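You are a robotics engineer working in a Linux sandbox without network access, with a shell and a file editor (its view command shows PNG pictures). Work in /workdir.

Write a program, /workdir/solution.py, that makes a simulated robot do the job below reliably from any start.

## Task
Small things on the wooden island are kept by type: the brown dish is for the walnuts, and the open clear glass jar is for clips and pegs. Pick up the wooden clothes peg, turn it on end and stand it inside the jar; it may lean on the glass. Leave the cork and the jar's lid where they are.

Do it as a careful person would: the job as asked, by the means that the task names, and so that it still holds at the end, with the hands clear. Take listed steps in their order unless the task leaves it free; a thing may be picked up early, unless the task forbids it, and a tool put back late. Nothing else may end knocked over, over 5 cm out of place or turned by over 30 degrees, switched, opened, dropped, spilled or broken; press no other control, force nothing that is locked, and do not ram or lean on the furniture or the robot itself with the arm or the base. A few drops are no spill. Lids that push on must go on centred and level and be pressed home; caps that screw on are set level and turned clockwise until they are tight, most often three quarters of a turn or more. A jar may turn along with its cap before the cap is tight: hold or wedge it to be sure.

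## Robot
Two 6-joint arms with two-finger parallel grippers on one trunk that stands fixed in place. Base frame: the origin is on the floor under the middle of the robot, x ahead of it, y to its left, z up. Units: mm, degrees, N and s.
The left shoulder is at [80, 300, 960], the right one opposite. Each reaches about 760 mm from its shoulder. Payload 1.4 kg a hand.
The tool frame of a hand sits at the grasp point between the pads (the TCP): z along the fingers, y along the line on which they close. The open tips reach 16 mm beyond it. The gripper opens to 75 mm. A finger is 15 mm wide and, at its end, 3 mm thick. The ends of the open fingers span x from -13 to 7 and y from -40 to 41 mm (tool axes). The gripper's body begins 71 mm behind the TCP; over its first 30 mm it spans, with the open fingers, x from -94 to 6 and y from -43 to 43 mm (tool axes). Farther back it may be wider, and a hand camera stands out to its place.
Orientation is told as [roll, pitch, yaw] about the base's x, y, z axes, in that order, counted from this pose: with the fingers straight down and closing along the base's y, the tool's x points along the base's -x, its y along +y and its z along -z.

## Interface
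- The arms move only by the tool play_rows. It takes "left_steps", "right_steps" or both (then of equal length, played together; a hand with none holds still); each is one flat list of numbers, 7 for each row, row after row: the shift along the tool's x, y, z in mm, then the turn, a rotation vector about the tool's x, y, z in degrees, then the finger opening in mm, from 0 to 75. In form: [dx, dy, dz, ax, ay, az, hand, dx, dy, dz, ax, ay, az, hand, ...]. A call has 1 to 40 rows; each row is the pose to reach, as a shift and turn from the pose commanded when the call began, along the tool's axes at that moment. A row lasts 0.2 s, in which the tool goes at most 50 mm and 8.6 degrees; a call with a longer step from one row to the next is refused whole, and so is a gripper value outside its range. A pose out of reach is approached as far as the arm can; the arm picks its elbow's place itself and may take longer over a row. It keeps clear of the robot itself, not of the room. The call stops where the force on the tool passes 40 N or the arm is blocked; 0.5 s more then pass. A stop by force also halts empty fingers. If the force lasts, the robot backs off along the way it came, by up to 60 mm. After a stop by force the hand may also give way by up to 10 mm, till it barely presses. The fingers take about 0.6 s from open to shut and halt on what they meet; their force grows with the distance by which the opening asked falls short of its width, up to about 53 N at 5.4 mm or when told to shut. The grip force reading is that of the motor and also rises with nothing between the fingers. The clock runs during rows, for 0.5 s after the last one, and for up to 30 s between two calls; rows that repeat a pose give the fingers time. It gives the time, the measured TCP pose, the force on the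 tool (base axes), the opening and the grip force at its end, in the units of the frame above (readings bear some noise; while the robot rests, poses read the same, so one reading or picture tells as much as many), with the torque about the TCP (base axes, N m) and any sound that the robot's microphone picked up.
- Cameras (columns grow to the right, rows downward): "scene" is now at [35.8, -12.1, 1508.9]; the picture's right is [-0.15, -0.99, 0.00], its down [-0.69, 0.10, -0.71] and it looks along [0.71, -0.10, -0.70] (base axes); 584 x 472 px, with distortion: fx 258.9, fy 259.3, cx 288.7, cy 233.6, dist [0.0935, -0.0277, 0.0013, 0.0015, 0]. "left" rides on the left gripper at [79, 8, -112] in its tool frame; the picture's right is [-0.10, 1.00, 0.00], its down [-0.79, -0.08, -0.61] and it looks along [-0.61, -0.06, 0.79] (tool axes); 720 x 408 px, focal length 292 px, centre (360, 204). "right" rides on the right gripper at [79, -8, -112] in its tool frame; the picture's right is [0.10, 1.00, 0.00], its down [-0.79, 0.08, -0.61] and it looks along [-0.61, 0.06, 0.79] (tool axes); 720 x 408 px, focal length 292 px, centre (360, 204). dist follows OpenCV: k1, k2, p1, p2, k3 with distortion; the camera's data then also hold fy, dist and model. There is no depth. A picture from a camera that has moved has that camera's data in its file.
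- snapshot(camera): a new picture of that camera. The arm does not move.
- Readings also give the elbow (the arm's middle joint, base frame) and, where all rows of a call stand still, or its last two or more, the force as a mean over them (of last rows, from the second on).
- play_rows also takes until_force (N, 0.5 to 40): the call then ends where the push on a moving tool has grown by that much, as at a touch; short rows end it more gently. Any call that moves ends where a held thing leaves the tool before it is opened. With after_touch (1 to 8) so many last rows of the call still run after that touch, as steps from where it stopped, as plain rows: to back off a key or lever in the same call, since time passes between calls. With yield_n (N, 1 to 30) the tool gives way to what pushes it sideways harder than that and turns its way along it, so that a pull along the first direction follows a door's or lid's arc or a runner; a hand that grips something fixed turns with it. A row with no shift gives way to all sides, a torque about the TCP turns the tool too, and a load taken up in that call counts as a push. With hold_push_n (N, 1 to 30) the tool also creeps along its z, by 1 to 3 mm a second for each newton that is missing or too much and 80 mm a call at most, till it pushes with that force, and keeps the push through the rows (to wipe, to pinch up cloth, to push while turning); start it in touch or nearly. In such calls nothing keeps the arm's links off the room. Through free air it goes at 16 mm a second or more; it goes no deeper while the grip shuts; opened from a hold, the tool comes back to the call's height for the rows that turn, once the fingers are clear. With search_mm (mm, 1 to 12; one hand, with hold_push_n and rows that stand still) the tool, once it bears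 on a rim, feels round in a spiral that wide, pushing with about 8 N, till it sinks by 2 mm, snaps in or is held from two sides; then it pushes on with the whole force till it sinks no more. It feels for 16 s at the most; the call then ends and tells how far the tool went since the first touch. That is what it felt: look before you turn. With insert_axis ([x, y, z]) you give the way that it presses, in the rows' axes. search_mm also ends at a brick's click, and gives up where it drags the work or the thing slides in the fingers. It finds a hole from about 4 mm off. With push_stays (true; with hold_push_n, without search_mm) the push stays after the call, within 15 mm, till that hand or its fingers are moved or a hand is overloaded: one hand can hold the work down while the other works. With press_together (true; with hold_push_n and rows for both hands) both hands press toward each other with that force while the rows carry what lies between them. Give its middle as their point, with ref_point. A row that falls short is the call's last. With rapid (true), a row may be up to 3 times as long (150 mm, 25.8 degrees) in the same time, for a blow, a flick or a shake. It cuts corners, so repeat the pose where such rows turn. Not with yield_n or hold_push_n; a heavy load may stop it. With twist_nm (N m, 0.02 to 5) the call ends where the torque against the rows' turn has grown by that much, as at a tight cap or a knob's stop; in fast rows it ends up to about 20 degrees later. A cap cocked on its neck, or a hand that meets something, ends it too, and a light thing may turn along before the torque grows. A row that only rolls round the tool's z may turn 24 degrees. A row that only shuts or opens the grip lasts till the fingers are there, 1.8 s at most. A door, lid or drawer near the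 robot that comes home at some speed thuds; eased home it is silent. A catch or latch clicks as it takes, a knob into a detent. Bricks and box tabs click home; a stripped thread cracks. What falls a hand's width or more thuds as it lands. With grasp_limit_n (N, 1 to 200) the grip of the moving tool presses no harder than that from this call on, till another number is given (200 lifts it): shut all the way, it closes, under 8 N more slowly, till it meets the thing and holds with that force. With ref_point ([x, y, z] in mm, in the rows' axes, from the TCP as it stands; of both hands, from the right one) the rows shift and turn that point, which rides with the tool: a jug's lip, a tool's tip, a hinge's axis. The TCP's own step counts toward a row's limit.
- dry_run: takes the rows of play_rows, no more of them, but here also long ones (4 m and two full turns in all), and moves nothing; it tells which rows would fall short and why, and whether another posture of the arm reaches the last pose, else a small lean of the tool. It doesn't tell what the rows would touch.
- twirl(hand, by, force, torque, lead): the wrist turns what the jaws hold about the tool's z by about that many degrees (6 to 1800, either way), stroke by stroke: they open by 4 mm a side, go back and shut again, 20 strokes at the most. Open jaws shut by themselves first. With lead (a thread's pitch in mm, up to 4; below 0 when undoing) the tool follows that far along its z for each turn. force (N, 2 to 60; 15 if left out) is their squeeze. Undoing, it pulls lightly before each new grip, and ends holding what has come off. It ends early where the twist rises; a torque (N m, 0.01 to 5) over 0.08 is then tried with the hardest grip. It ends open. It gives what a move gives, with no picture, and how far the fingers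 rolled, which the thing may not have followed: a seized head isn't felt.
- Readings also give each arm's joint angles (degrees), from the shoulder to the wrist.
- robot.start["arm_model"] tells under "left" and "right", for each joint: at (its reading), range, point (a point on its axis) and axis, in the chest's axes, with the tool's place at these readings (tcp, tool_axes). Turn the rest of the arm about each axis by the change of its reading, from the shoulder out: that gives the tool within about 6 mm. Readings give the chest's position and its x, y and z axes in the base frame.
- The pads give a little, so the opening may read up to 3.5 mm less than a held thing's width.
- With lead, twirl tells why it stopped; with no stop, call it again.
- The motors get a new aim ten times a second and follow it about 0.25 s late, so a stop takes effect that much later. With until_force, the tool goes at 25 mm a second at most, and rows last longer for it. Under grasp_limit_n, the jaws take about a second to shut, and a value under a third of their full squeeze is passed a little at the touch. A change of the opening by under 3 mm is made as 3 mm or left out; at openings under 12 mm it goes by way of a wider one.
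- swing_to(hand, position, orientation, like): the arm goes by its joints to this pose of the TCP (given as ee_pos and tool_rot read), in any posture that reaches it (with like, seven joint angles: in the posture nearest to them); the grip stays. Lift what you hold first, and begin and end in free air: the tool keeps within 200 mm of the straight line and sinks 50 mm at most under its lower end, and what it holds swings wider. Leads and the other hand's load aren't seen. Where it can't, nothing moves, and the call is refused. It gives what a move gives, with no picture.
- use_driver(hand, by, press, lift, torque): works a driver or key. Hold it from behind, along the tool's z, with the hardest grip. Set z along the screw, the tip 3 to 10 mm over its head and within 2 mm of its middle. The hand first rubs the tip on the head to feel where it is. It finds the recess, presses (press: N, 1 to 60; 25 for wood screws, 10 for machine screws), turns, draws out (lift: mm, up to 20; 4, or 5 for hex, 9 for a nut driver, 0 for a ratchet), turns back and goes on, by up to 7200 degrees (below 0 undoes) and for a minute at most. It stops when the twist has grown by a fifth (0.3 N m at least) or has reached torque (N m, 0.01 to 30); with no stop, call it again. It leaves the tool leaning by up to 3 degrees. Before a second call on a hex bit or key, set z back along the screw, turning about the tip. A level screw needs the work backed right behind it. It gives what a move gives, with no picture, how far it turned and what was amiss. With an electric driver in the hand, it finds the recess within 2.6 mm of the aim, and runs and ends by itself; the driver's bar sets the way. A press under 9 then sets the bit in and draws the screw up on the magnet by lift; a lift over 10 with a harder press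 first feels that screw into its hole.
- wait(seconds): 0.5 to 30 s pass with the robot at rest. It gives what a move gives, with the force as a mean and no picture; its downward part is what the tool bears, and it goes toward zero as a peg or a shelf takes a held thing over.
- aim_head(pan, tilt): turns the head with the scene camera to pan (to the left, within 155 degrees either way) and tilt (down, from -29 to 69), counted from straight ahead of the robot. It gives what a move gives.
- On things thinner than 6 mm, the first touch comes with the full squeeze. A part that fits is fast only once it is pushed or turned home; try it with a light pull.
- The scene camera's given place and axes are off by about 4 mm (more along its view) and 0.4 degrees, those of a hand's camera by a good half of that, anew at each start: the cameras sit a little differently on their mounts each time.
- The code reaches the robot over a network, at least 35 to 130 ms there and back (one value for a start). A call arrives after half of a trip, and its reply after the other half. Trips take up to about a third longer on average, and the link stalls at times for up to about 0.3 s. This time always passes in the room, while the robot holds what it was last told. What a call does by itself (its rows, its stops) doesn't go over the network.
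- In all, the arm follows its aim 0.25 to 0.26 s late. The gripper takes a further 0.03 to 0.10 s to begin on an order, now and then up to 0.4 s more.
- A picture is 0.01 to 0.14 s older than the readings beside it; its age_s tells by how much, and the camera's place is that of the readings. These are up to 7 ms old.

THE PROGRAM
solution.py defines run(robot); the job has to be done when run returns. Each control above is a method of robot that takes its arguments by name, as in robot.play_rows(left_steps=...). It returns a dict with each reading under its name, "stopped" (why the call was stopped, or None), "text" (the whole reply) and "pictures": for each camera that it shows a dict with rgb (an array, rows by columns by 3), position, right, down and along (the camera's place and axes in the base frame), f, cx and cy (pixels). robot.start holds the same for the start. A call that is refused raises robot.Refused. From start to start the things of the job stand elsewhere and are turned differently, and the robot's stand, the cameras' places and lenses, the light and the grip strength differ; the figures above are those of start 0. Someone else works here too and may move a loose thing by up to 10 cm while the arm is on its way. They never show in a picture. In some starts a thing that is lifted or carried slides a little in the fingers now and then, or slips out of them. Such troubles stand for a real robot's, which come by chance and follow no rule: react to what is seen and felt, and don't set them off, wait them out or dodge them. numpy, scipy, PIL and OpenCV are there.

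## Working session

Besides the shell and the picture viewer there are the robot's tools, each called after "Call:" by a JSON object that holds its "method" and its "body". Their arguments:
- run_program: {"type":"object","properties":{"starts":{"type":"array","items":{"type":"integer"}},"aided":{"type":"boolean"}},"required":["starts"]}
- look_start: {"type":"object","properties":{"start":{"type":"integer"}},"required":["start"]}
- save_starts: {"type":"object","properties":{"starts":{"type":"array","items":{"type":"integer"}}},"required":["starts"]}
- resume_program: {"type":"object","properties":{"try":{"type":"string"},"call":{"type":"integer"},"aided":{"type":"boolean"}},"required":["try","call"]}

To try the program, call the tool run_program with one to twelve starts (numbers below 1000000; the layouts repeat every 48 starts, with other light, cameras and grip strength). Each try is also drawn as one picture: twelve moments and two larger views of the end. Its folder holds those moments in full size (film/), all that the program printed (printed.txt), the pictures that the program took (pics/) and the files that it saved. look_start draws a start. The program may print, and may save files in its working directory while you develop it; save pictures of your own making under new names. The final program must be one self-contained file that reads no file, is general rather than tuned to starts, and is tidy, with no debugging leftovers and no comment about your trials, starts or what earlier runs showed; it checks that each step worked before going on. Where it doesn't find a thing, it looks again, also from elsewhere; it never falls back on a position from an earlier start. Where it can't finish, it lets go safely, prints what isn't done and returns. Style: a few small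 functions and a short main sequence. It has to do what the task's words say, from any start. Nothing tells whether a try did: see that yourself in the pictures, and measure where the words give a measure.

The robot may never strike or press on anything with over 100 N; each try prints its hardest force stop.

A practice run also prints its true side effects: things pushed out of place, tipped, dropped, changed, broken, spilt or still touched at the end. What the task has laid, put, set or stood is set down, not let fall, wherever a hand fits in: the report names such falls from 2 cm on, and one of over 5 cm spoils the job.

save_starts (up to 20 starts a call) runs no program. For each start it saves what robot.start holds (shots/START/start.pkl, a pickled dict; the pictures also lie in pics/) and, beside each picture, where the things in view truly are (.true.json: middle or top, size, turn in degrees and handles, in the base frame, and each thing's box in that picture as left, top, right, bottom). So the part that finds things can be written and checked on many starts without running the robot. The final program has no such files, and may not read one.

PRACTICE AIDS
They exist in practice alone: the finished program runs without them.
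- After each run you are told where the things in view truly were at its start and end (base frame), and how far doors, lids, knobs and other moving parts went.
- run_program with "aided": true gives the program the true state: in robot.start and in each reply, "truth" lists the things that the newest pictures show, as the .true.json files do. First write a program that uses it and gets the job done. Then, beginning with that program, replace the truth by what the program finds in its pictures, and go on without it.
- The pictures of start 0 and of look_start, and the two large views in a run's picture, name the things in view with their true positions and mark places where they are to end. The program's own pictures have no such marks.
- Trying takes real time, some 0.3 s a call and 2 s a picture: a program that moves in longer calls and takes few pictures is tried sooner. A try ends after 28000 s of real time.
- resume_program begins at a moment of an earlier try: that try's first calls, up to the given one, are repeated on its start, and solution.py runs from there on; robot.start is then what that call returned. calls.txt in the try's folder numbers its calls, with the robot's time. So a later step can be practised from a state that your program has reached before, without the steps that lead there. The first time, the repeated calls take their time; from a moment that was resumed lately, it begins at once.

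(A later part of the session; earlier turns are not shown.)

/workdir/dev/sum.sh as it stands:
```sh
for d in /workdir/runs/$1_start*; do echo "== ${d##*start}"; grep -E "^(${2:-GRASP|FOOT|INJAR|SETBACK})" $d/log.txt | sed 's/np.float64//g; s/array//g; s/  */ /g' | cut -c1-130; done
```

Call:
{"method": "run_program", "body": {"starts": [48,51,52,54,56,57,62,63], "aided": true}}

```text
start 48: the program ran to its end; ended at 446 s after 160 calls; force stops 0; side effects: none; picture: runs/020_start48/film.png
truly, at the start (base frame, mm): clothes peg middle [589.0, 4.0, 925.0], turned -33.0 degrees; nut jar top [501.0, -147.0, 924.0], turned -140.0 degrees; cork middle [497.0, 200.0, 939.0], turned 90.0 degrees; nut cracker lever middle [460.0, -393.0, 1062.0], turned to -31.9 degrees (shut -32.0, open 9.0); nut cracker middle [460.0, -400.0, 957.0], turned -90.0 degrees; walnut middle [639.0, -452.0, 944.0], turned 113.0 degrees; nut jar middle [501.0, -147.0, 964.0], turned -140.0 degrees; jar lid middle [660.0, 100.0, 927.0], turned 90.0 degrees; walnut middle [660.0, -416.0, 944.0], turned 113.0 degrees; side plate middle [660.0, -440.0, 932.0], turned 95.0 degrees
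truly, at the end (base frame, mm): clothes peg middle [507.0, -147.0, 959.0], turned -162.0 degrees; nut jar top [501.0, -148.0, 924.0], turned -141.0 degrees; nut cracker lever middle [460.0, -393.0, 1062.0], turned to -31.9 degrees (shut -32.0, open 9.0); nut cracker middle [460.0, -400.0, 957.0], turned -90.0 degrees; cork middle [497.0, 200.0, 939.0], turned 90.0 degrees; nut jar middle [501.0, -148.0, 964.0], turned -141.0 degrees; walnut middle [639.0, -452.0, 944.0], turned 113.0 degrees; walnut middle [660.0, -416.0, 944.0], turned 113.0 degrees; side plate middle [660.0, -440.0, 932.0], turned 95.0 degrees; walnut middle [681.0, -452.0, 944.0], turned 103.0 degrees
truly, parts that move: nut cracker lever turns from -32 (shut) to 9 (open) degrees: -31.9 at the start, -31.9 to -31.9 on the way, -31.9 at the end
Looking again, since forced drop.
Looking again, since the peg has shifted in the fingers.
The peg stands in the jar.

start 51: the program ran to its end; ended at 259 s after 103 calls; force stops 0; side effects: none; picture: runs/020_start51/film.png
truly, at the start (base frame, mm): clothes peg middle [568.0, 17.0, 925.0], turned 52.0 degrees; nut jar top [577.0, -178.0, 924.0], turned -105.0 degrees; cork middle [408.0, 200.0, 939.0], turned 90.0 degrees; nut cracker lever middle [460.0, -393.0, 1062.0], turned to -31.9 degrees (shut -32.0, open 9.0); nut cracker middle [460.0, -400.0, 957.0], turned -90.0 degrees; walnut middle [639.0, -452.0, 944.0], turned 113.0 degrees; jar lid middle [660.0, 100.0, 927.0], turned 90.0 degrees; walnut middle [660.0, -416.0, 944.0], turned 113.0 degrees; side plate middle [660.0, -440.0, 932.0], turned 95.0 degrees; nut jar middle [577.0, -178.0, 964.0], turned -105.0 degrees
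truly, at the end (base frame, mm): clothes peg middle [587.0, -176.0, 960.0], turned -166.0 degrees; nut jar top [577.0, -178.0, 924.0], turned -105.0 degrees; nut cracker lever middle [460.0, -393.0, 1062.0], turned to -31.9 degrees (shut -32.0, open 9.0); cork middle [408.0, 200.0, 939.0], turned 90.0 degrees; nut cracker middle [460.0, -400.0, 957.0], turned -90.0 degrees; nut jar middle [577.0, -178.0, 964.0], turned -105.0 degrees; walnut middle [639.0, -452.0, 944.0], turned 113.0 degrees; walnut middle [660.0, -416.0, 944.0], turned 113.0 degrees; side plate middle [660.0, -440.0, 932.0], turned 95.0 degrees; walnut middle [681.0, -452.0, 944.0], turned 103.0 degrees; jar lid middle [660.0, 100.0, 927.0], turned 90.0 degrees
truly, parts that move: nut cracker lever turns from -32 (shut) to 9 (open) degrees: -31.9 at the start, -31.9 to -31.9 on the way, -31.9 at the end
Looking again, since forced drop.
Looking again, since the peg is not where it was.
The peg stands in the jar.

start 52: the program ran to its end; ended at 169 s after 65 calls; force stops 0; side effects: none; picture: runs/020_start52/film.png
truly, at the start (base frame, mm): clothes peg middle [394.0, 195.0, 925.0], turned -120.0 degrees; nut jar top [495.0, 51.0, 924.0], turned 9.0 degrees; cork middle [450.0, 344.0, 939.0], turned 90.0 degrees; nut cracker lever middle [460.0, -293.0, 1062.0], turned to -31.9 degrees (shut -32.0, open 9.0); nut cracker middle [460.0, -300.0, 957.0], turned -90.0 degrees; nut jar middle [495.0, 51.0, 964.0], turned 9.0 degrees; jar lid middle [660.0, 200.0, 927.0], turned 90.0 degrees; walnut middle [639.0, -352.0, 944.0], turned 113.0 degrees
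truly, at the end (base frame, mm): clothes peg middle [500.0, 46.0, 960.0], turned -32.0 degrees; nut jar top [495.0, 51.0, 924.0], turned 9.0 degrees; nut cracker lever middle [460.0, -293.0, 1062.0], turned to -31.9 degrees (shut -32.0, open 9.0); cork middle [450.0, 344.0, 939.0], turned 90.0 degrees; nut cracker middle [460.0, -300.0, 957.0], turned -90.0 degrees; nut jar middle [495.0, 51.0, 964.0], turned 9.0 degrees; walnut middle [639.0, -352.0, 944.0], turned 113.0 degrees; walnut middle [660.0, -316.0, 944.0], turned 113.0 degrees; side plate middle [660.0, -340.0, 932.0], turned 95.0 degrees; jar lid middle [660.0, 200.0, 927.0], turned 90.0 degrees; walnut middle [681.0, -352.0, 944.0], turned 103.0 degrees
truly, parts that move: nut cracker lever turns from -32 (shut) to 9 (open) degrees: -31.9 at the start, -31.9 to -31.9 on the way, -31.9 at the end
Looking again, since forced drop.
The peg stands in the jar.

start 54: the program ran to its end; ended at 229 s after 84 calls; force stops 0; side effects: none; picture: runs/020_start54/film.png
truly, at the start (base frame, mm): clothes peg middle [439.0, -2.0, 925.0], turned 147.0 degrees; nut jar top [551.0, -14.0, 924.0], turned -139.0 degrees; cork middle [450.0, 259.0, 939.0], turned 90.0 degrees; nut cracker lever middle [460.0, -293.0, 1062.0], turned to -31.9 degrees (shut -32.0, open 9.0); nut cracker middle [460.0, -300.0, 957.0], turned -90.0 degrees; jar lid middle [660.0, 200.0, 927.0], turned 90.0 degrees; nut jar middle [551.0, -14.0, 964.0], turned -139.0 degrees; walnut middle [639.0, -352.0, 944.0], turned 113.0 degrees
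truly, at the end (base frame, mm): clothes peg middle [559.0, -17.0, 960.0], turned -35.0 degrees; nut jar top [551.0, -14.0, 924.0], turned -138.0 degrees; nut cracker lever middle [460.0, -293.0, 1062.0], turned to -31.9 degrees (shut -32.0, open 9.0); cork middle [450.0, 259.0, 939.0], turned 90.0 degrees; nut cracker middle [460.0, -300.0, 957.0], turned -90.0 degrees; walnut middle [639.0, -352.0, 944.0], turned 113.0 degrees; walnut middle [660.0, -316.0, 944.0], turned 113.0 degrees; side plate middle [660.0, -340.0, 932.0], turned 95.0 degrees; jar lid middle [660.0, 200.0, 927.0], turned 90.0 degrees; walnut middle [681.0, -352.0, 944.0], turned 103.0 degrees; nut jar middle [551.0, -14.0, 964.0], turned -138.0 degrees
truly, parts that move: nut cracker lever turns from -32 (shut) to 9 (open) degrees: -31.9 at the start, -31.9 to -31.9 on the way, -31.9 at the end
Looking again, since the peg is not where it was.
Looking again, since forced drop.
The peg stands in the jar.

start 56: the program ran to its end; ended at 1328 s after 407 calls; force stops 0; side effects: none; picture: runs/020_start56/film.png
truly, at the start (base frame, mm): clothes peg middle [532.0, 116.0, 925.0], turned -37.0 degrees; nut jar top [535.0, -68.0, 924.0], turned 110.0 degrees; cork middle [500.0, 325.0, 939.0], turned 90.0 degrees; nut cracker lever middle [510.0, -343.0, 1062.0], turned to -31.9 degrees (shut -32.0, open 9.0); nut cracker middle [510.0, -350.0, 957.0], turned -90.0 degrees; nut jar middle [535.0, -68.0, 964.0], turned 110.0 degrees; jar lid middle [710.0, 150.0, 927.0], turned 90.0 degrees
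truly, at the end (base frame, mm): clothes peg middle [546.0, -64.0, 960.0], turned 141.0 degrees; nut jar top [535.0, -68.0, 924.0], turned 110.0 degrees; nut cracker lever middle [510.0, -343.0, 1062.0], turned to -31.9 degrees (shut -32.0, open 9.0); nut cracker middle [510.0, -350.0, 957.0], turned -90.0 degrees; cork middle [500.0, 325.0, 939.0], turned 90.0 degrees; nut jar middle [535.0, -68.0, 964.0], turned 110.0 degrees; walnut middle [689.0, -402.0, 944.0], turned 113.0 degrees; walnut middle [710.0, -366.0, 944.0], turned 113.0 degrees; side plate middle [710.0, -390.0, 932.0], turned 95.0 degrees
truly, parts that move: nut cracker lever turns from -32 (shut) to 9 (open) degrees: -31.9 at the start, -31.9 to -31.9 on the way, -31.9 at the end
Looking again, since forced drop.
Looking again, since the peg is not to be seen.
Looking again, since the peg is not to be seen.
Looking again, since the peg is not to be seen.
Looking again, since the peg is not to be seen.
Looking again, since the peg is not to be seen.
Looking again, since the peg is not to be seen.
Looking again, since the peg is not to be seen.
Looking again, since the peg is not to be seen.
Looking again, since the peg is not to be seen.
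Not done: the peg was not seen standing in the jar.

start 57: the program ran to its end; ended at 189 s after 75 calls; force stops 0; side effects: none; picture: runs/020_start57/film.png
truly, at the start (base frame, mm): clothes peg middle [484.0, -12.0, 925.0], turned -103.0 degrees; nut jar top [508.0, -109.0, 924.0], turned -153.0 degrees; cork middle [340.0, 250.0, 939.0], turned 90.0 degrees; nut cracker lever middle [460.0, -343.0, 1062.0], turned to -31.9 degrees (shut -32.0, open 9.0); nut cracker middle [460.0, -350.0, 957.0], turned -90.0 degrees; jar lid middle [660.0, 150.0, 927.0], turned 90.0 degrees; walnut middle [639.0, -402.0, 944.0], turned 113.0 degrees; side plate middle [660.0, -390.0, 932.0], turned 95.0 degrees; walnut middle [660.0, -366.0, 944.0], turned 113.0 degrees
truly, at the end (base frame, mm): clothes peg middle [512.0, -116.0, 960.0], turned 134.0 degrees; nut jar top [508.0, -109.0, 924.0], turned -153.0 degrees; nut cracker lever middle [460.0, -343.0, 1062.0], turned to -31.9 degrees (shut -32.0, open 9.0); cork middle [340.0, 250.0, 939.0], turned 90.0 degrees; nut cracker middle [460.0, -350.0, 957.0], turned -90.0 degrees; nut jar middle [508.0, -109.0, 964.0], turned -153.0 degrees; walnut middle [639.0, -402.0, 944.0], turned 113.0 degrees; walnut middle [660.0, -366.0, 944.0], turned 113.0 degrees; side plate middle [660.0, -390.0, 932.0], turned 95.0 degrees; walnut middle [681.0, -402.0, 944.0], turned 103.0 degrees; jar lid middle [660.0, 150.0, 927.0], turned 90.0 degrees
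truly, parts that move: nut cracker lever turns from -32 (shut) to 9 (open) degrees: -31.9 at the start, -31.9 to -31.9 on the way, -31.9 at the end
Looking again, since forced drop.
The peg stands in the jar.

start 62: the program ran to its end; ended at 283 s after 97 calls; force stops 0; side effects: none; picture: runs/020_start62/film.png
truly, at the start (base frame, mm): clothes peg middle [473.0, 152.0, 925.0], turned 114.0 degrees; nut jar top [568.0, 137.0, 924.0], turned -61.0 degrees; cork middle [495.0, 350.0, 939.0], turned 90.0 degrees; nut cracker lever middle [460.0, -243.0, 1062.0], turned to -31.9 degrees (shut -32.0, open 9.0); nut jar middle [568.0, 137.0, 964.0], turned -61.0 degrees; nut cracker middle [460.0, -250.0, 957.0], turned -90.0 degrees; jar lid middle [660.0, 250.0, 927.0], turned 90.0 degrees; walnut middle [639.0, -302.0, 944.0], turned 113.0 degrees
truly, at the end (base frame, mm): clothes peg middle [574.0, 134.0, 960.0], turned -22.0 degrees; nut jar top [568.0, 137.0, 924.0], turned -61.0 degrees; nut cracker lever middle [460.0, -243.0, 1062.0], turned to -31.9 degrees (shut -32.0, open 9.0); nut cracker middle [460.0, -250.0, 957.0], turned -90.0 degrees; cork middle [495.0, 350.0, 939.0], turned 90.0 degrees; nut jar middle [568.0, 137.0, 964.0], turned -61.0 degrees; walnut middle [639.0, -302.0, 944.0], turned 113.0 degrees; walnut middle [660.0, -266.0, 944.0], turned 113.0 degrees; side plate middle [660.0, -290.0, 932.0], turned 95.0 degrees; walnut middle [681.0, -302.0, 944.0], turned 103.0 degrees; jar lid middle [660.0, 250.0, 927.0], turned 90.0 degrees
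truly, parts that move: nut cracker lever turns from -32 (shut) to 9 (open) degrees: -31.9 at the start, -31.9 to -31.9 on the way, -31.9 at the end
Looking again, since forced drop.
The peg stands in the jar.

start 63: the program ran to its end; ended at 371 s after 140 calls; force stops 0; side effects: none; picture: runs/020_start63/film.png
truly, at the start (base frame, mm): clothes peg middle [513.0, -109.0, 925.0], turned 175.0 degrees; nut jar top [589.0, -212.0, 924.0], turned -90.0 degrees; nut cracker lever middle [460.0, -493.0, 1062.0], turned to -31.9 degrees (shut -32.0, open 9.0); nut cracker middle [460.0, -500.0, 957.0], turned -90.0 degrees; cork middle [534.0, 100.0, 939.0], turned 90.0 degrees; walnut middle [639.0, -552.0, 944.0], turned 113.0 degrees; nut jar middle [589.0, -212.0, 964.0], turned -90.0 degrees; walnut middle [660.0, -516.0, 944.0], turned 113.0 degrees; side plate middle [660.0, -540.0, 932.0], turned 95.0 degrees
truly, at the end (base frame, mm): clothes peg middle [593.0, -211.0, 959.0], turned 2.0 degrees; nut jar top [589.0, -212.0, 924.0], turned -90.0 degrees; nut cracker lever middle [460.0, -493.0, 1062.0], turned to -31.9 degrees (shut -32.0, open 9.0); nut cracker middle [460.0, -500.0, 957.0], turned -90.0 degrees; nut jar middle [589.0, -212.0, 964.0], turned -90.0 degrees; cork middle [534.0, 100.0, 939.0], turned 90.0 degrees; walnut middle [660.0, -516.0, 944.0], turned 113.0 degrees
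truly, parts that move: nut cracker lever turns from -32 (shut) to 9 (open) degrees: -31.9 at the start, -31.9 to -31.9 on the way, -31.9 at the end
Looking again, since the fingers missed the peg.
Looking again, since forced drop.
Looking again, since the jar is not where it was.
The peg stands in the jar.
```

```bash
cd /workdir; sh dev/sum.sh 020; grep -E "fit_peg.*\(2, 3.5\)|fit_jar|sightings" runs/020_start56/log.txt | cut -c1-150 | head -40; cat dev/v1.py
```

```text
== 48
GRASP left [ 0 0 -40 0 0] (([379., 100., 920.]), 168.0) [ 14.6 -45.9 51. 8. 19.2]
GRASP forced drop 55
GRASP left [180 -9 -30 0 -8] (([379., 80., 920.]), 348.0) [ 14.6 -45.9 51. 8. 19.2]
GRASP right [180. 10. 30. 0. -28.] None [ 1.2 19. 45. 8. 24.5]
FOOT [17.3 1.9 74.6]
SETBACK in stand_in_jar the peg has shifted in the fingers
INJAR False ([359.0, 83.0, 926.0], -24.0, 90, [920.0, 932.0])
GRASP right [180. 10. 30. 0. -28.] None [ 1.2 19. 45. 8. 24.5]
FOOT [56.5 -0.8 49.2]
INJAR True ([507.0, -147.0, 959.0], -162.0, 90, [923.0, 994.0])
== 51
GRASP right [180 0 -45 0 0] (([405., 0., 920.]), 108.0) [ 3.9 3.8 45. 8. 24.5]
GRASP forced drop -55
GRASP right [180 0 -40 0 0] (([ 485., -100., 920.]), 324.0) [ 1.2 13. 45. 8. 24.5]
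SETBACK in pick_up the peg is not where it was
GRASP right [180 0 -30 0 0] (([ 485., -100., 920.]), 324.0) [ 1.2 13. 45. 8. 24.5]
GRASP right [180. 0. 26. 0. -28.] None [ 1.2 13. 45. 8. 24.5]
FOOT [53. 1.4 44. ]
INJAR True ([587.0, -176.0, 960.0], -166.0, 106, [924.0, 996.0])
== 52
GRASP left [ 0. -10. 30. 0. -28.] None [ 1.2 -29.8 45. 8. 24.5]
GRASP forced drop -55
GRASP left [ 0. 0. 30. 0. -28.] None [ 1.2 -30.4 45. 8. 24.5]
FOOT [55.1 -2. 48.5]
INJAR True ([500.0, 46.0, 960.0], -32.0, 69, [924.0, 995.0])
== 54
GRASP right [180. 0. 22. 0. -28.] None [ 1.2 29.5 45. 8. 24.5]
SETBACK in pick_up the peg is not where it was
GRASP right [180. 15. 30. 8. -28.] None [ 1.2 30.5 45. 8. 24.5]
GRASP forced drop -55
GRASP left [180. -15. 26. 0. -28.] None [ 1.2 -32.5 45. 8. 24.5]
FOOT [56.5 2.8 40.1]
INJAR True ([559.0, -17.0, 960.0], -35.0, 90, [924.0, 996.0])
== 56
GRASP left [ 0 0 -25 0 0] (([475., 120., 920.]), 96.0) [ 1.2 -36.9 45. 8. 24.5]
GRASP forced drop -55
GRASP left [ 0 0 -20 0 -8] (([475., 220., 920.]), 228.0) [ 1.2 -36.9 45. 8. 24.5]
GRASP left [ 0. 0. 30. 0. -28.] None [ 1.2 -36.9 45. 8. 24.5]
FOOT [53.9 4.9 46.4]
INJAR False ([546.0, -64.0, 960.0], 141.0, 90, [924.0, 996.0])
SETBACK in find_peg the peg is not to be seen
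INJAR False ([546.0, -64.0, 960.0], 141.0, 90, [924.0, 996.0])
SETBACK in find_peg the peg is not to be seen
INJAR False ([546.0, -64.0, 960.0], 141.0, 90, [924.0, 996.0])
SETBACK in find_peg the peg is not to be seen
INJAR False ([546.0, -64.0, 960.0], 141.0, 90, [924.0, 996.0])
SETBACK in find_peg the peg is not to be seen
INJAR False ([546.0, -64.0, 960.0], 141.0, 90, [924.0, 996.0])
SETBACK in find_peg the peg is not to be seen
INJAR False ([546.0, -64.0, 960.0], 141.0, 90, [924.0, 996.0])
SETBACK in find_peg the peg is not to be seen
INJAR False ([546.0, -64.0, 960.0], 141.0, 90, [924.0, 996.0])
SETBACK in find_peg the peg is not to be seen
INJAR False ([546.0, -64.0, 960.0], 141.0, 90, [924.0, 996.0])
SETBACK in find_peg the peg is not to be seen
INJAR False ([546.0, -64.0, 960.0], 141.0, 90, [924.0, 996.0])
SETBACK in find_peg the peg is not to be seen
== 57
GRASP left [180. 5. 30. 4. -28.] None [ 1.2 -41.3 45. 8. 24.5]
GRASP forced drop -55
GRASP left [180. 10. 30. 4. -28.] None [ 3.7 -43. 46. 8. 23.5]
FOOT [53.3 -3.4 56.2]
INJAR True ([512.0, -116.0, 960.0], 134.0, 90, [923.0, 996.0])
== 62
GRASP left [180. -15. 30. 0. -28.] None [ 1.2 -17.6 45. 8. 24.5]
GRASP forced drop -55
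GRASP left [180. 5. 30. 0. -28.] None [ 1.2 -17.7 45. 8. 24.5]
FOOT [55.1 -1.5 47.3]
INJAR True ([574.0, 134.0, 960.0], -22.0, 90, [924.0, 996.0])
== 63
GRASP right [180. -20. 30. 0. -28.] None [ 1.2 10.1 45. 8. 24.5]
SETBACK in pick_up the fingers missed the peg
GRASP right [180 -9 -40 0 8] (([499., -80., 920.]), 324.0) [ 1.2 10.1 45. 8. 24.5]
GRASP forced drop 55
GRASP right [180. -10. 30. 0. -28.] None [ 1.2 10.1 45. 8. 24.5]
GRASP right [180. -10. 30. 0. -28.] None [ 1.2 10.1 45. 8. 24.5]
FOOT [57.8 0.1 49.1]
INJAR True ([593.0, -211.0, 959.0], 2.0, 89, [924.0, 993.0])
 fit_jar 0 35 0.61 [ 534.4  -56.1 1024.9] | [535.0, -68.0, 924.0]
 sightings [('1.24', array([538., 123.])), ('0.56', array([ 565., -120.])), ('0.50', array([ 360., -109.]))]
 fit_jar 7 35 0.62 [ 534.2  -56.  1025.1] | [535.0, -68.0, 924.0]
 sightings [('0.79', array([514., 167.])), ('0.67', array([ 371., -123.])), ('0.62', array([368., -66.]))]
 sightings [('1.14', array([530., 203.])), ('0.69', array([ 679., -269.]))]
 fit_jar 16 35 0.62 [ 534.7  -56.  1025.4] | [535.0, -68.0, 924.0]
 sightings [('1.18', array([464., 220.])), ('0.68', array([491., 329.])), ('0.75', array([699., 189.]))]
 fit_jar 23 12 0.62 [ 535.2  -60.4 1013.4] | [535.0, -68.0, 924.0]
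 fit_jar 24 12 0.60 [ 543.   -60.3 1015.3] | [535.0, -68.0, 924.0]
 fit_jar 27 6 0.54 [ 535.2  -69.1 1014.1] | [535.0, -68.0, 924.0]
 fit_jar 28 35 0.60 [ 534.4  -56.1 1025.3] | [535.0, -68.0, 924.0]
 fit_jar 29 12 0.62 [ 536.   -59.6 1012.8] | [535.0, -68.0, 924.0]
 fit_jar 30 12 0.60 [ 543.4  -60.  1014.9] | [535.0, -68.0, 924.0]
 fit_peg 31 (2, 3.5) 0.29 [534.5 -51.9 961.6] az 157 el 72 | ([546.0, -64.0, 960.0], 141.0, 90, [924.0, 996.0])
 fit_peg 32 (2, 3.5) 0.28 [548.8 -55.7 964.5] az 109 el 79 | ([546.0, -64.0, 960.0], 141.0, 90, [924.0, 996.0])
 sightings [('0.75', array([698., 166.]))]
 sightings [('0.77', array([452., 188.])), ('0.71', array([542., 200.])), ('0.61', array([646.,  -1.]))]
 sightings []
 sightings [('0.72', array([689., 189.])), ('0.62', array([ 363., -223.]))]
 sightings [('0.60', array([ 592., -144.])), ('0.75', array([673., 175.])), ('0.47', array([559., -39.]))]
 sightings [('0.77', array([ 369., -112.])), ('0.60', array([496., 332.])), ('0.51', array([ 550., -104.]))]
 sightings []
 sightings [('0.79', array([683., 164.])), ('0.53', array([ 649., -143.])), ('0.57', array([ 550., -139.]))]
 sightings [('0.71', array([698., 170.]))]
 sightings [('0.71', array([660.,  30.])), ('0.57', array([608.,  60.])), ('0.59', array([587., -12.]))]
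 fit_jar 52 35 0.60 [ 534.6  -56.1 1025.3] | [535.0, -68.0, 924.0]
 fit_jar 53 12 0.62 [ 535.7  -59.7 1013.4] | [535.0, -68.0, 924.0]
 fit_jar 54 12 0.59 [ 543.4  -60.  1015.5] | [535.0, -68.0, 924.0]
 fit_peg 55 (2, 3.5) 0.28 [537.8 -51.2 964.4] az 134 el 81 | ([546.0, -64.0, 960.0], 141.0, 90, [924.0, 996.0])
 fit_peg 56 (2, 3.5) 0.30 [548.1 -54.7 965.7] az 104 el 79 | ([546.0, -64.0, 960.0], 141.0, 90, [924.0, 996.0])
 sightings [('0.64', array([654.,   4.])), ('0.76', array([437., 187.])), ('0.68', array([561., 201.]))]
 sightings [('0.73', array([697., 166.]))]
 sightings []
 sightings [('0.61', array([ 364., -225.])), ('0.70', array([692., 183.]))]
 sightings [('0.63', array([ 600., -159.])), ('0.76', array([685., 175.]))]
 sightings [('0.78', array([ 367., -108.])), ('0.62', array([500., 345.])), ('0.49', array([561., -95.]))]
 sightings []
 sightings [('0.79', array([674., 166.])), ('0.54', array([ 551., -132.])), ('0.51', array([ 583., -174.]))]
 sightings [('0.75', array([699., 171.]))]
 sightings [('0.54', array([597.,  47.]))]
from data import *
L=pickle.load(open(sys.argv[1]+'/log.pkl','rb'))
ims=[]
for k in map(int,sys.argv[2:]):
    l=L[k]
    pics=l['args'][0] if l['tag']=='peg' else [l['args'][0]]
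    for p in pics:
        im=bgr(p)
        if l['tag']=='peg':
            s,c,d=l['out']
            for e,col in ((c+36*d,(0,0,255)),(c-36*d,(255,0,0))): cv2.circle(im,tuple(np.int32(project(pics[-1],e))),3,col,-1)
        else:
            for q in circle(0,0,27,24): cv2.circle(im,tuple(np.int32(project(p,l['out'][1]+q))),1,(255,0,0),-1)
        cv2.putText(im,f"{k} {l['out'][0]:.2f}",(5,18),0,0.6,(0,255,0),2); ims.append(im)
while len(ims)%2: ims.append(ims[0]*0)
cv2.imwrite('/workdir/view/a.png',np.vstack([np.hstack(ims[i:i+2]) for i in range(0,len(ims),2)]))
```

```bash
cd /workdir/dev; python v1.py ../runs/020_start56 31 32 21 22 25 26; sed -n 1,200p ../runs/020_start56/log.txt | grep -E "fit_peg" | head -24 | cut -c1-150
```

```text
 fit_peg 1 (6, 6) 0.55 [537.8 123.  924.7] az 148 el 2 | ([532.0, 116.0, 925.0], -37.0, 0, [920.0, 930.0])
 fit_peg 2 (6, 6) 0.24 [ 565.1 -120.1  927.2] az 117 el -1 | ([532.0, 116.0, 925.0], -37.0, 0, [920.0, 930.0])
 fit_peg 3 (6, 6) 0.20 [ 360.4 -108.9  923.3] az 96 el -1 | ([532.0, 116.0, 925.0], -37.0, 0, [920.0, 930.0])
 fit_peg 5 (14, 14) 0.56 [544.1 113.4 916.6] az 148 el -2 | ([532.0, 116.0, 925.0], -37.0, 0, [920.0, 930.0])
 fit_peg 6 (6, 5) 0.51 [542.3 111.4 919.4] az 147 el -2 | ([532.0, 116.0, 925.0], -37.0, 0, [920.0, 930.0])
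 fit_peg 8 (6, 6) 0.38 [514.  167.3 927.5] az 163 el 3 | ([512.0, 158.0, 926.0], -20.0, 90, [920.0, 932.0])
 fit_peg 9 (6, 6) 0.28 [ 370.8 -123.3  921.8] az 93 el -1 | ([512.0, 158.0, 926.0], -20.0, 90, [920.0, 932.0])
 fit_peg 10 (6, 6) 0.29 [367.8 -65.7 917.1] az 92 el -4 | ([512.0, 158.0, 926.0], -20.0, 90, [920.0, 932.0])
 fit_peg 11 (6, 6) 0.55 [530.1 202.6 923.1] az 157 el -3 | ([512.0, 158.0, 926.0], -20.0, 90, [920.0, 932.0])
 fit_peg 12 (6, 6) 0.37 [ 678.6 -268.5  926.9] az -179 el -1 | ([512.0, 158.0, 926.0], -20.0, 90, [920.0, 932.0])
 fit_peg 14 (14, 14) 0.45 [521.1 155.9 917.7] az 164 el -0 | ([512.0, 158.0, 926.0], -20.0, 90, [920.0, 932.0])
 fit_peg 15 (6, 5) 0.45 [517.9 158.3 923.5] az 164 el -1 | ([512.0, 158.0, 926.0], -20.0, 90, [920.0, 932.0])
 fit_peg 17 (6, 6) 0.46 [464.3 219.9 917. ] az 48 el 1 | ([462.0, 210.0, 926.0], 44.0, 90, [920.0, 932.0])
 fit_peg 18 (6, 6) 0.27 [490.8 329.2 927.8] az 11 el 2 | ([462.0, 210.0, 926.0], 44.0, 90, [920.0, 932.0])
 fit_peg 19 (6, 6) 0.38 [698.8 189.2 920.6] az 37 el -5 | ([462.0, 210.0, 926.0], 44.0, 90, [920.0, 932.0])
 fit_peg 21 (14, 14) 0.44 [465.5 211.2 928.1] az 47 el 0 | ([462.0, 210.0, 926.0], 44.0, 90, [920.0, 932.0])
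 fit_peg 22 (6, 5) 0.48 [463.5 211.7 928.7] az 48 el -2 | ([462.0, 210.0, 926.0], 44.0, 90, [920.0, 932.0])
 fit_peg 25 (5, 1.5) 0.42 [ 482.6   46.8 1061.5] az 146 el -69 | ([479.0, 45.0, 1060.0], 141.0, 92, [1024.0, 1096.0])
 fit_peg 26 (5, 1.5) 0.42 [ 484.7   45.4 1057.6] az 147 el -76 | ([479.0, 45.0, 1060.0], 141.0, 92, [1024.0, 1096.0])
 fit_peg 31 (2, 3.5) 0.29 [534.5 -51.9 961.6] az 157 el 72 | ([546.0, -64.0, 960.0], 141.0, 90, [924.0, 996.0])
 fit_peg 32 (2, 3.5) 0.28 [548.8 -55.7 964.5] az 109 el 79 | ([546.0, -64.0, 960.0], 141.0, 90, [924.0, 996.0])
 fit_peg 33 (6, 6) 0.32 [698.  166.4 920.1] az 68 el -1 | ([546.0, -64.0, 960.0], 141.0, 90, [924.0, 996.0])
 fit_peg 34 (6, 6) 0.40 [451.8 188.  920.6] az 21 el -7 | ([546.0, -64.0, 960.0], 141.0, 90, [924.0, 996.0])
 fit_peg 35 (6, 6) 0.35 [541.8 200.2 919.8] az -172 el 2 | ([546.0, -64.0, 960.0], 141.0, 90, [924.0, 996.0])
```

View /workdir/view/a.png

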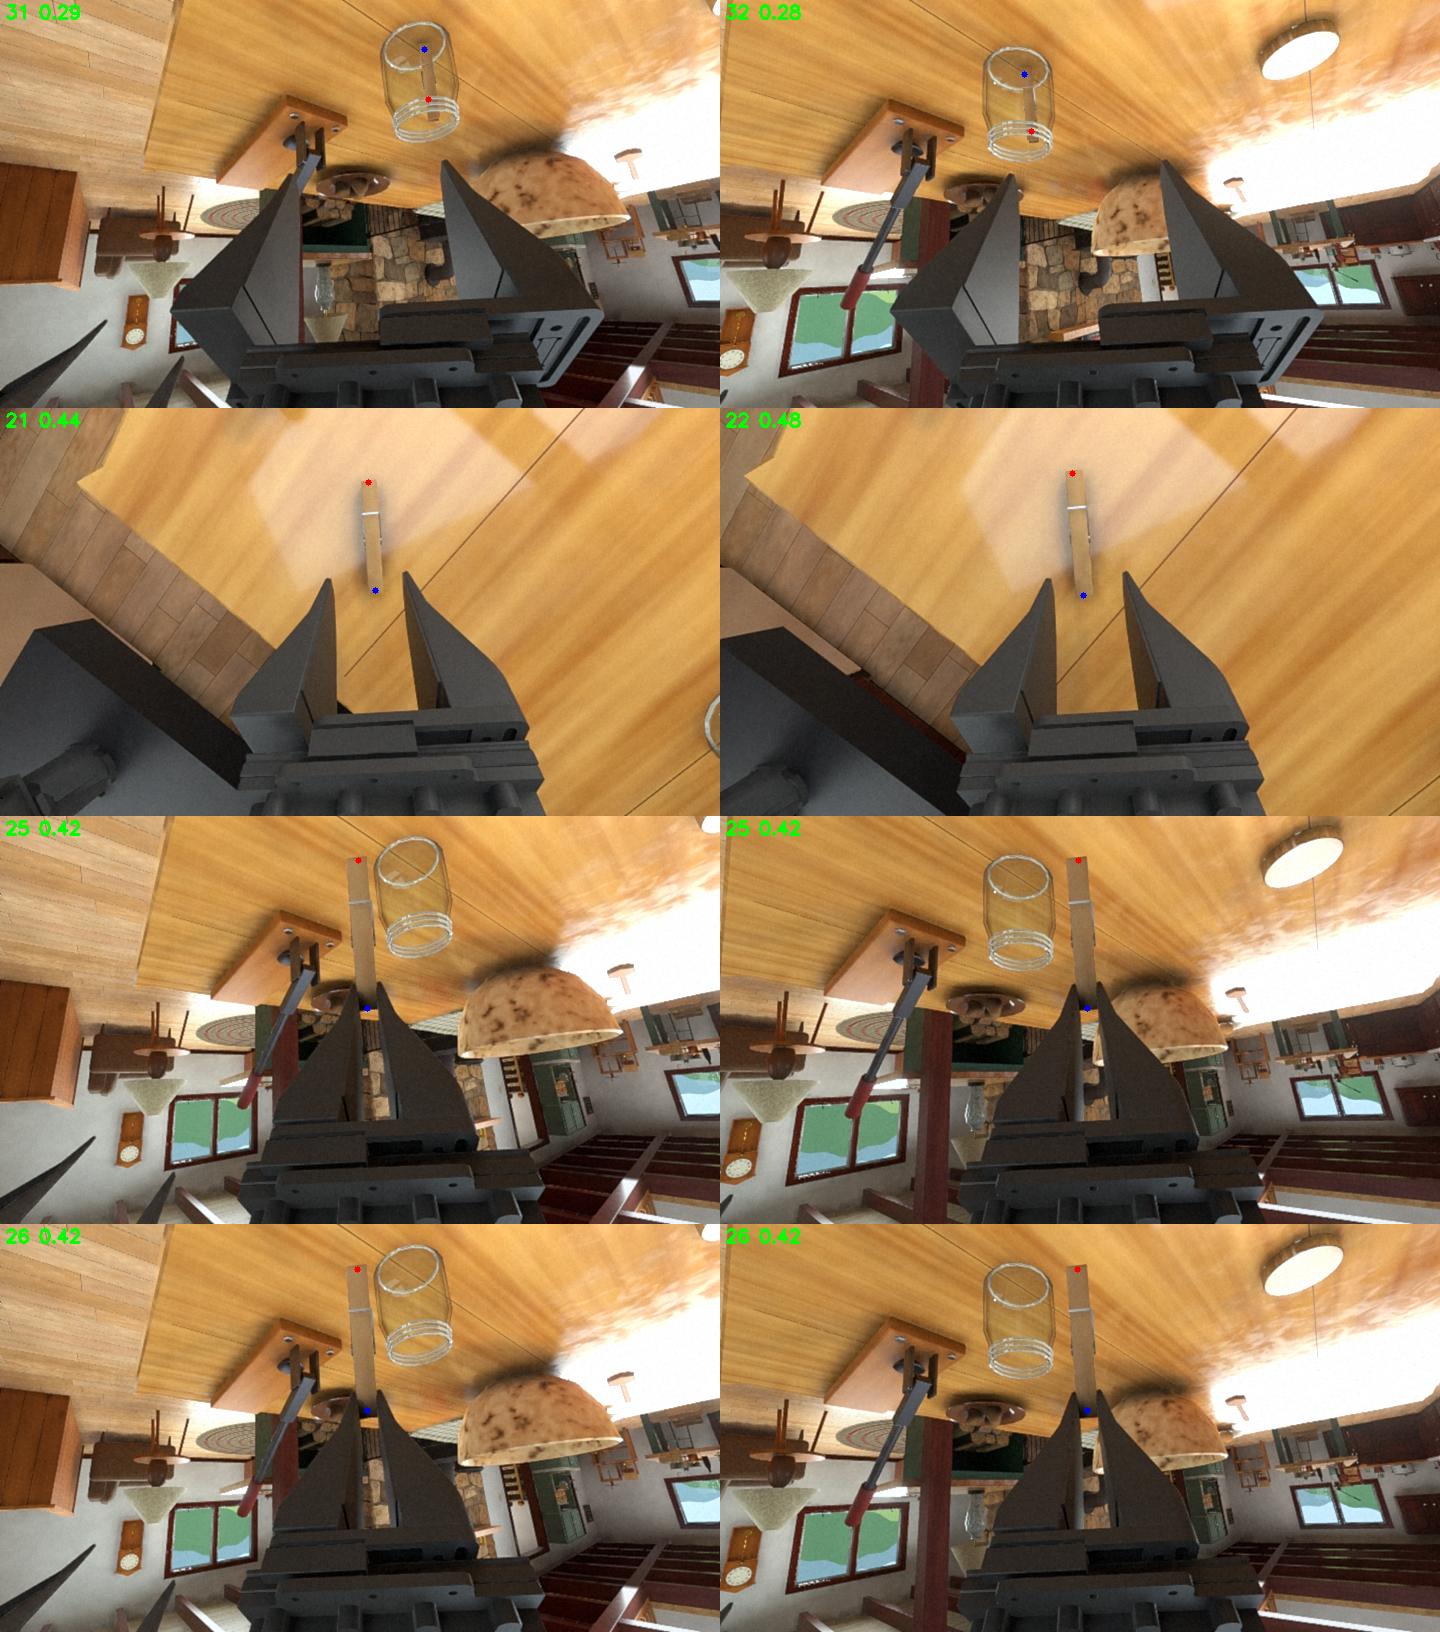

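```bash
cd /workdir; grep -v "^  #" runs/020_start63/log.txt | cut -c1-160 | sed 's/np.float64//g; s/array//g' | head -70; echo; grep -B14 -A12 "fingers missed" runs/020_start63/log.txt | cut -c1-160
```

```text
 fit_jar 0 35 0.53 [ 590.8 -205.9 1032.6] | [589.0, -212.0, 924.0]
done survey
 fit_peg 1 (6, 6) 0.49 [501.6 -81.4 923. ] az 168 el 9 | ([513.0, -109.0, 925.0], 175.0, 0, [920.0, 930.0])
 fit_peg 2 (6, 6) 0.32 [733.8 246.6 923.7] az 162 el 2 | ([513.0, -109.0, 925.0], 175.0, 0, [920.0, 930.0])
 fit_peg 3 (6, 6) 0.29 [610.1  40.  919.2] az 66 el 0 | ([513.0, -109.0, 925.0], 175.0, 0, [920.0, 930.0])
 sightings [('1.21', ([502., -81.])), ('0.75', ([734., 247.])), ('0.70', ([610.,  40.]))]
FOUND 4 [ 498. -110.  920.] 168 [ 590.8 -205.9  920. ] | ([513.0, -109.0, 925.0], 175.0, 0, [920.0, 930.0])
GRASP right [180. -20.  30.   0. -28.] None [ 1.2 10.1 45.   8.  24.5]
 fit_peg 5 (14, 14) 0.64 [511.5 -94.  929.9] az 174 el -1 | ([513.0, -109.0, 925.0], 175.0, 0, [920.0, 930.0])
 fit_peg 6 (6, 5) 0.36 [513.5 -82.9 929.5] az 175 el -3 | ([573.0, -120.0, 925.0], 174.0, 0, [920.0, 930.0])
SETBACK in pick_up the fingers missed the peg
done lay_down
 fit_jar 7 35 0.54 [ 590.3 -205.7 1033.3] | [589.0, -212.0, 924.0]
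done survey
 fit_peg 8 (6, 6) 0.43 [545.2 -73.4 922.3] az -8 el -7 | ([573.0, -120.0, 925.0], 174.0, 0, [920.0, 930.0])
 fit_peg 9 (6, 6) 0.33 [689.2 266.  936.2] az 175 el -8 | ([573.0, -120.0, 925.0], 174.0, 0, [920.0, 930.0])
 sightings [('1.13', ([545., -73.])), ('0.76', ([689., 266.]))]
FOUND 10 [ 558. -122.  920.] -7 [ 590.3 -205.7  920. ] | ([573.0, -120.0, 925.0], 174.0, 0, [920.0, 930.0])
GRASP right [180  -9 -40   0   8] (([499., -80., 920.]), 324.0) [ 1.2 10.1 45.   8.  24.5]
 fit_peg 11 (14, 14) 0.47 [ 566.7 -106.2  944.7] az -6 el 4 | ([573.0, -120.0, 925.0], 174.0, 0, [920.0, 930.0])
 fit_peg 12 (6, 5) 0.52 [ 562.8 -105.2  941.8] az -7 el 1 | ([573.0, -120.0, 925.0], 174.0, 0, [920.0, 930.0])
done pick_up
GRASP forced drop 55
done lay_down
 fit_jar 13 35 0.53 [ 589.9 -205.9 1032.8] | [589.0, -212.0, 924.0]
done survey
 fit_peg 14 (6, 6) 0.35 [539.3 -56.8 927.9] az 149 el 2 | ([566.0, -93.0, 926.0], 149.0, 90, [920.0, 932.0])
 fit_peg 15 (6, 6) 0.32 [736.1 246.9 922.3] az 162 el 2 | ([566.0, -93.0, 926.0], 149.0, 90, [920.0, 932.0])
 fit_peg 16 (6, 6) 0.27 [608.1  38.3 921.5] az 65 el -3 | ([566.0, -93.0, 926.0], 149.0, 90, [920.0, 932.0])
 sightings [('0.91', ([539., -57.])), ('0.76', ([736., 247.])), ('0.67', ([608.,  38.]))]
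 fit_peg 17 (6, 6) 0.30 [532.3 -45.2 924.4] az 149 el 1 | ([566.0, -93.0, 926.0], 149.0, 90, [920.0, 932.0])
 fit_peg 18 (6, 6) 0.33 [692.8 268.  936.4] az 175 el -7 | ([566.0, -93.0, 926.0], 149.0, 90, [920.0, 932.0])
 fit_peg 19 (6, 6) 0.18 [525.4 128.  939.2] az 3 el 0 | ([566.0, -93.0, 926.0], 149.0, 90, [920.0, 932.0])
 sightings [('0.89', ([532., -45.])), ('0.76', ([693., 268.])), ('0.59', ([525., 128.]))]
 fit_peg 20 (6, 6) 0.44 [593.  -68.5 924. ] az 149 el -3 | ([566.0, -93.0, 926.0], 149.0, 90, [920.0, 932.0])
 fit_peg 21 (6, 6) 0.27 [586.4 172.5 923.4] az 53 el 3 | ([566.0, -93.0, 926.0], 149.0, 90, [920.0, 932.0])
 fit_peg 22 (6, 6) 0.27 [ 637.3 -153.4  942.2] az 0 el 6 | ([566.0, -93.0, 926.0], 149.0, 90, [920.0, 932.0])
 sightings [('1.10', ([593., -68.])), ('0.66', ([586., 173.])), ('0.61', ([ 637., -153.]))]
FOUND 23 [ 560. -100.  920.] 150 [ 589.9 -205.9  920. ] | ([566.0, -93.0, 926.0], 149.0, 90, [920.0, 932.0])
GRASP right [180. -10.  30.   0. -28.] None [ 1.2 10.1 45.   8.  24.5]
 fit_peg 24 (14, 14) 0.51 [564.3 -77.9 929. ] az 149 el -3 | ([566.0, -93.0, 926.0], 149.0, 90, [920.0, 932.0])
 fit_peg 25 (6, 5) 0.46 [560.3 -80.9 931.4] az 149 el -1 | ([566.0, -93.0, 926.0], 149.0, 90, [920.0, 932.0])
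done pick_up
 fit_jar 26 12 0.55 [ 593.5 -208.2 1036.3] | [589.0, -212.0, 924.0]
 fit_jar 27 12 0.38 [ 581.9 -206.3 1014.4] | [589.0, -212.0, 924.0]
done lay_down
 fit_jar 28 35 0.55 [ 590.5 -205.8 1032.7] | [589.0, -212.0, 924.0]
done survey
 fit_peg 29 (6, 6) 0.36 [530.6 -73.  940.9] az 179 el 5 | ([581.0, -112.0, 926.0], 153.0, 90, [920.0, 932.0])
 fit_peg 30 (6, 6) 0.35 [684.7 268.  927.8] az 179 el -4 | ([581.0, -112.0, 926.0], 153.0, 90, [920.0, 932.0])
 fit_peg 31 (6, 6) 0.33 [597.8 265.8 918.2] az 177 el -2 | ([581.0, -112.0, 926.0], 153.0, 90, [920.0, 932.0])
 sightings [('0.79', ([531., -73.])), ('0.75', ([685., 268.])), ('0.72', ([598., 266.]))]
 fit_peg 32 (6, 6) 0.36 [549.7 -73.8 926.1] az 157 el 0 | ([581.0, -112.0, 926.0], 153.0, 90, [920.0, 932.0])
 fit_peg 33 (6, 6) 0.34 [736.4 241.4 920.6] az 170 el 1 | ([581.0, -112.0, 926.0], 153.0, 90, [920.0, 932.0])
 fit_peg 34 (6, 6) 0.28 [608.1  40.  921.1] az 66 el 0 | ([581.0, -112.0, 926.0], 153.0, 90, [920.0, 932.0])
 sightings [('0.98', ([550., -74.])), ('0.75', ([736., 241.])), ('0.67', ([608.,  40.]))]
 fit_peg 35 (6, 6) 0.34 [439.8 289.1 916.2] az 1 el 3 | ([581.0, -112.0, 926.0], 153.0, 90, [920.0, 932.0])
 fit_peg 36 (6, 6) 0.21 [483.9 129.9 923.2] az 155 el 8 | ([581.0, -112.0, 926.0], 153.0, 90, [920.0, 932.0])
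 sightings [('0.87', ([440., 289.])), ('0.70', ([484., 130.]))]
 fit_peg 37 (6, 6) 0.53 [608.9 -87.6 922.5] az 149 el -5 | ([581.0, -112.0, 926.0], 153.0, 90, [920.0, 932.0])
 fit_peg 38 (6, 6) 0.25 [585.8 174.2 922.5] az 58 el 3 | ([581.0, -112.0, 926.0], 153.0, 90, [920.0, 932.0])
 fit_peg 39 (6, 6) 0.28 [ 643.4 -155.4  939.3] az -1 el 9 | ([581.0, -112.0, 926.0], 153.0, 90, [920.0, 932.0])
 sightings [('1.20', ([609., -88.])), ('0.64', ([586., 174.])), ('0.62', ([ 643., -155.]))]
FOUND 40 [ 576. -118.  920.] 149 [ 590.5 -205.8  920. ] | ([581.0, -112.0, 926.0], 153.0, 90, [920.0, 932.0])
GRASP right [180. -10.  30.   0. -28.] None [ 1.2 10.1 45.   8.  24.5]
 fit_peg 41 (14, 14) 0.52 [ 578.  -100.1  934.4] az 153 el -2 | ([581.0, -112.0, 926.0], 153.0, 90, [920.0, 932.0])
 fit_peg 42 (6, 5) 0.47 [578.  -98.9 934.1] az 153 el -3 | ([581.0, -112.0, 926.0], 153.0, 90, [920.0, 932.0])
done pick_up
 fit_jar 43 12 0.56 [ 592.9 -211.8 1034. ] | [589.0, -212.0, 924.0]
 fit_jar 44 12 0.63 [ 590.1 -202.4 1030.9] | [589.0, -212.0, 924.0]

  #10 36.1 l n17 d273 [359.4, 299.1, 1200.5] [2.8, -1.0, 2.7] 74.9 [  0 -13   0  73  81  75 -90] 
  #11 40.5 r n19 d294 [449.8, -105.3, 996.2] [3.8, 5.1, 1.7] 35.9 [  42   23    0   84   64  119 -109] 
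 fit_peg 5 (14, 14) 0.64 [511.5 -94.  929.9] az 174 el -1 | ([513.0, -109.0, 925.0], 175.0, 0, [920.0, 930.0])
  #13 43.9 r n5 d41 [470.6, -93.0, 973.5] [-5.3, -3.9, 0.0] 35.9 [  41   25    0   86   56  118 -115] 
  #14 44.9 r n2 d7 [469.5, -90.2, 970.8] [-2.9, -3.2, -1.7] 35.9 [  41   26    0   85   57  118 -116] 
 fit_peg 6 (6, 5) 0.36 [513.5 -82.9 929.5] az 175 el -3 | ([573.0, -120.0, 925.0], 174.0, 0, [920.0, 930.0])
  #16 47.7 r n3 d21 [478.1, -77.5, 958.0] [-2.6, -3.1, -1.1] 35.9 [  42   28    0   84   54  117 -117] 
  #17 50.9 r n13 T0 [481.0, -75.1, 943.8] [0.1, 1.6, 5.0] 35.9 [  42   29    0   87   50  118 -117] 
  #18 52.1 r n2 d0 [481.9, -74.1, 943.6] [0.0, 1.5, 5.4] 25.7 [  42   29    0   87   49  118 -117] 
  #19 53.6 r n5 T0 [482.0, -74.2, 943.4] [-0.8, 1.1, 5.1] 25.5 [  42   30    0   87   49  118 -117] 
  #20 55.8 r n2 d0 [483.6, -71.7, 942.9] [-0.5, 0.3, 3.6] 0.0 [  42   29    0   88   48  118 -117] 
  #21 57.0 r n2 d0 [478.0, -81.6, 943.6] [-2.6, -1.0, 4.4] 35.6 [  42   29    0   88   50  119 -116] 
  #22 58.2 r n3 d20 [477.0, -79.0, 945.1] [-2.0, -1.2, -1.8] 35.9 [  42   29    0   87   51  118 -116] 
  #23 60.2 r n7 d64 [458.3, -92.0, 998.3] [0.3, 0.5, -1.3] 35.9 [  42   23    0   84   61  119 -116] 
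SETBACK in pick_up the fingers missed the peg
done lay_down
  #24 64.6 r n19 d304 [357.7, -299.9, 1202.5] [1.2, 1.3, 3.5] 74.9 [  0 -12   0  71  82  75 -90] 
  #27 70.6 r n18 d186 [496.5, -227.6, 1106.7] [-3.0, -1.6, -2.4] 74.9 [ 9 26  0 45 76 90  0] 
 fit_jar 7 35 0.54 [ 590.3 -205.7 1033.3] | [589.0, -212.0, 924.0]
done survey
  #29 75.7 r n18 d187 [357.4, -300.4, 1200.4] [0.6, -1.2, 2.2] 74.9 [  0 -11   0  70  84  75 -90] 
  #30 79.7 l n17 d201 [418.0, 141.9, 1097.3] [0.7, 0.7, 2.4] 74.9 [24 15  0 62 74 90  0] 
 fit_peg 8 (6, 6) 0.43 [545.2 -73.4 922.3] az -8 el -7 | ([573.0, -120.0, 925.0], 174.0, 0, [920.0, 930.0])
 fit_peg 9 (6, 6) 0.33 [689.2 266.  936.2] az 175 el -8 | ([573.0, -120.0, 925.0], 174.0, 0, [920.0, 930.0])
 sightings [('1.13', array([545., -73.])), ('0.76', array([689., 266.]))]
FOUND 10 [ 558. -122.  920.] -7 [ 590.3 -205.7  920. ] | ([573.0, -120.0, 925.0], 174.0, 0, [920.0, 930.0])
GRASP right [180  -9 -40   0   8] (array([499., -80., 920.]), 324.0) [ 1.2 10.1 45.   8.  24.5]
```

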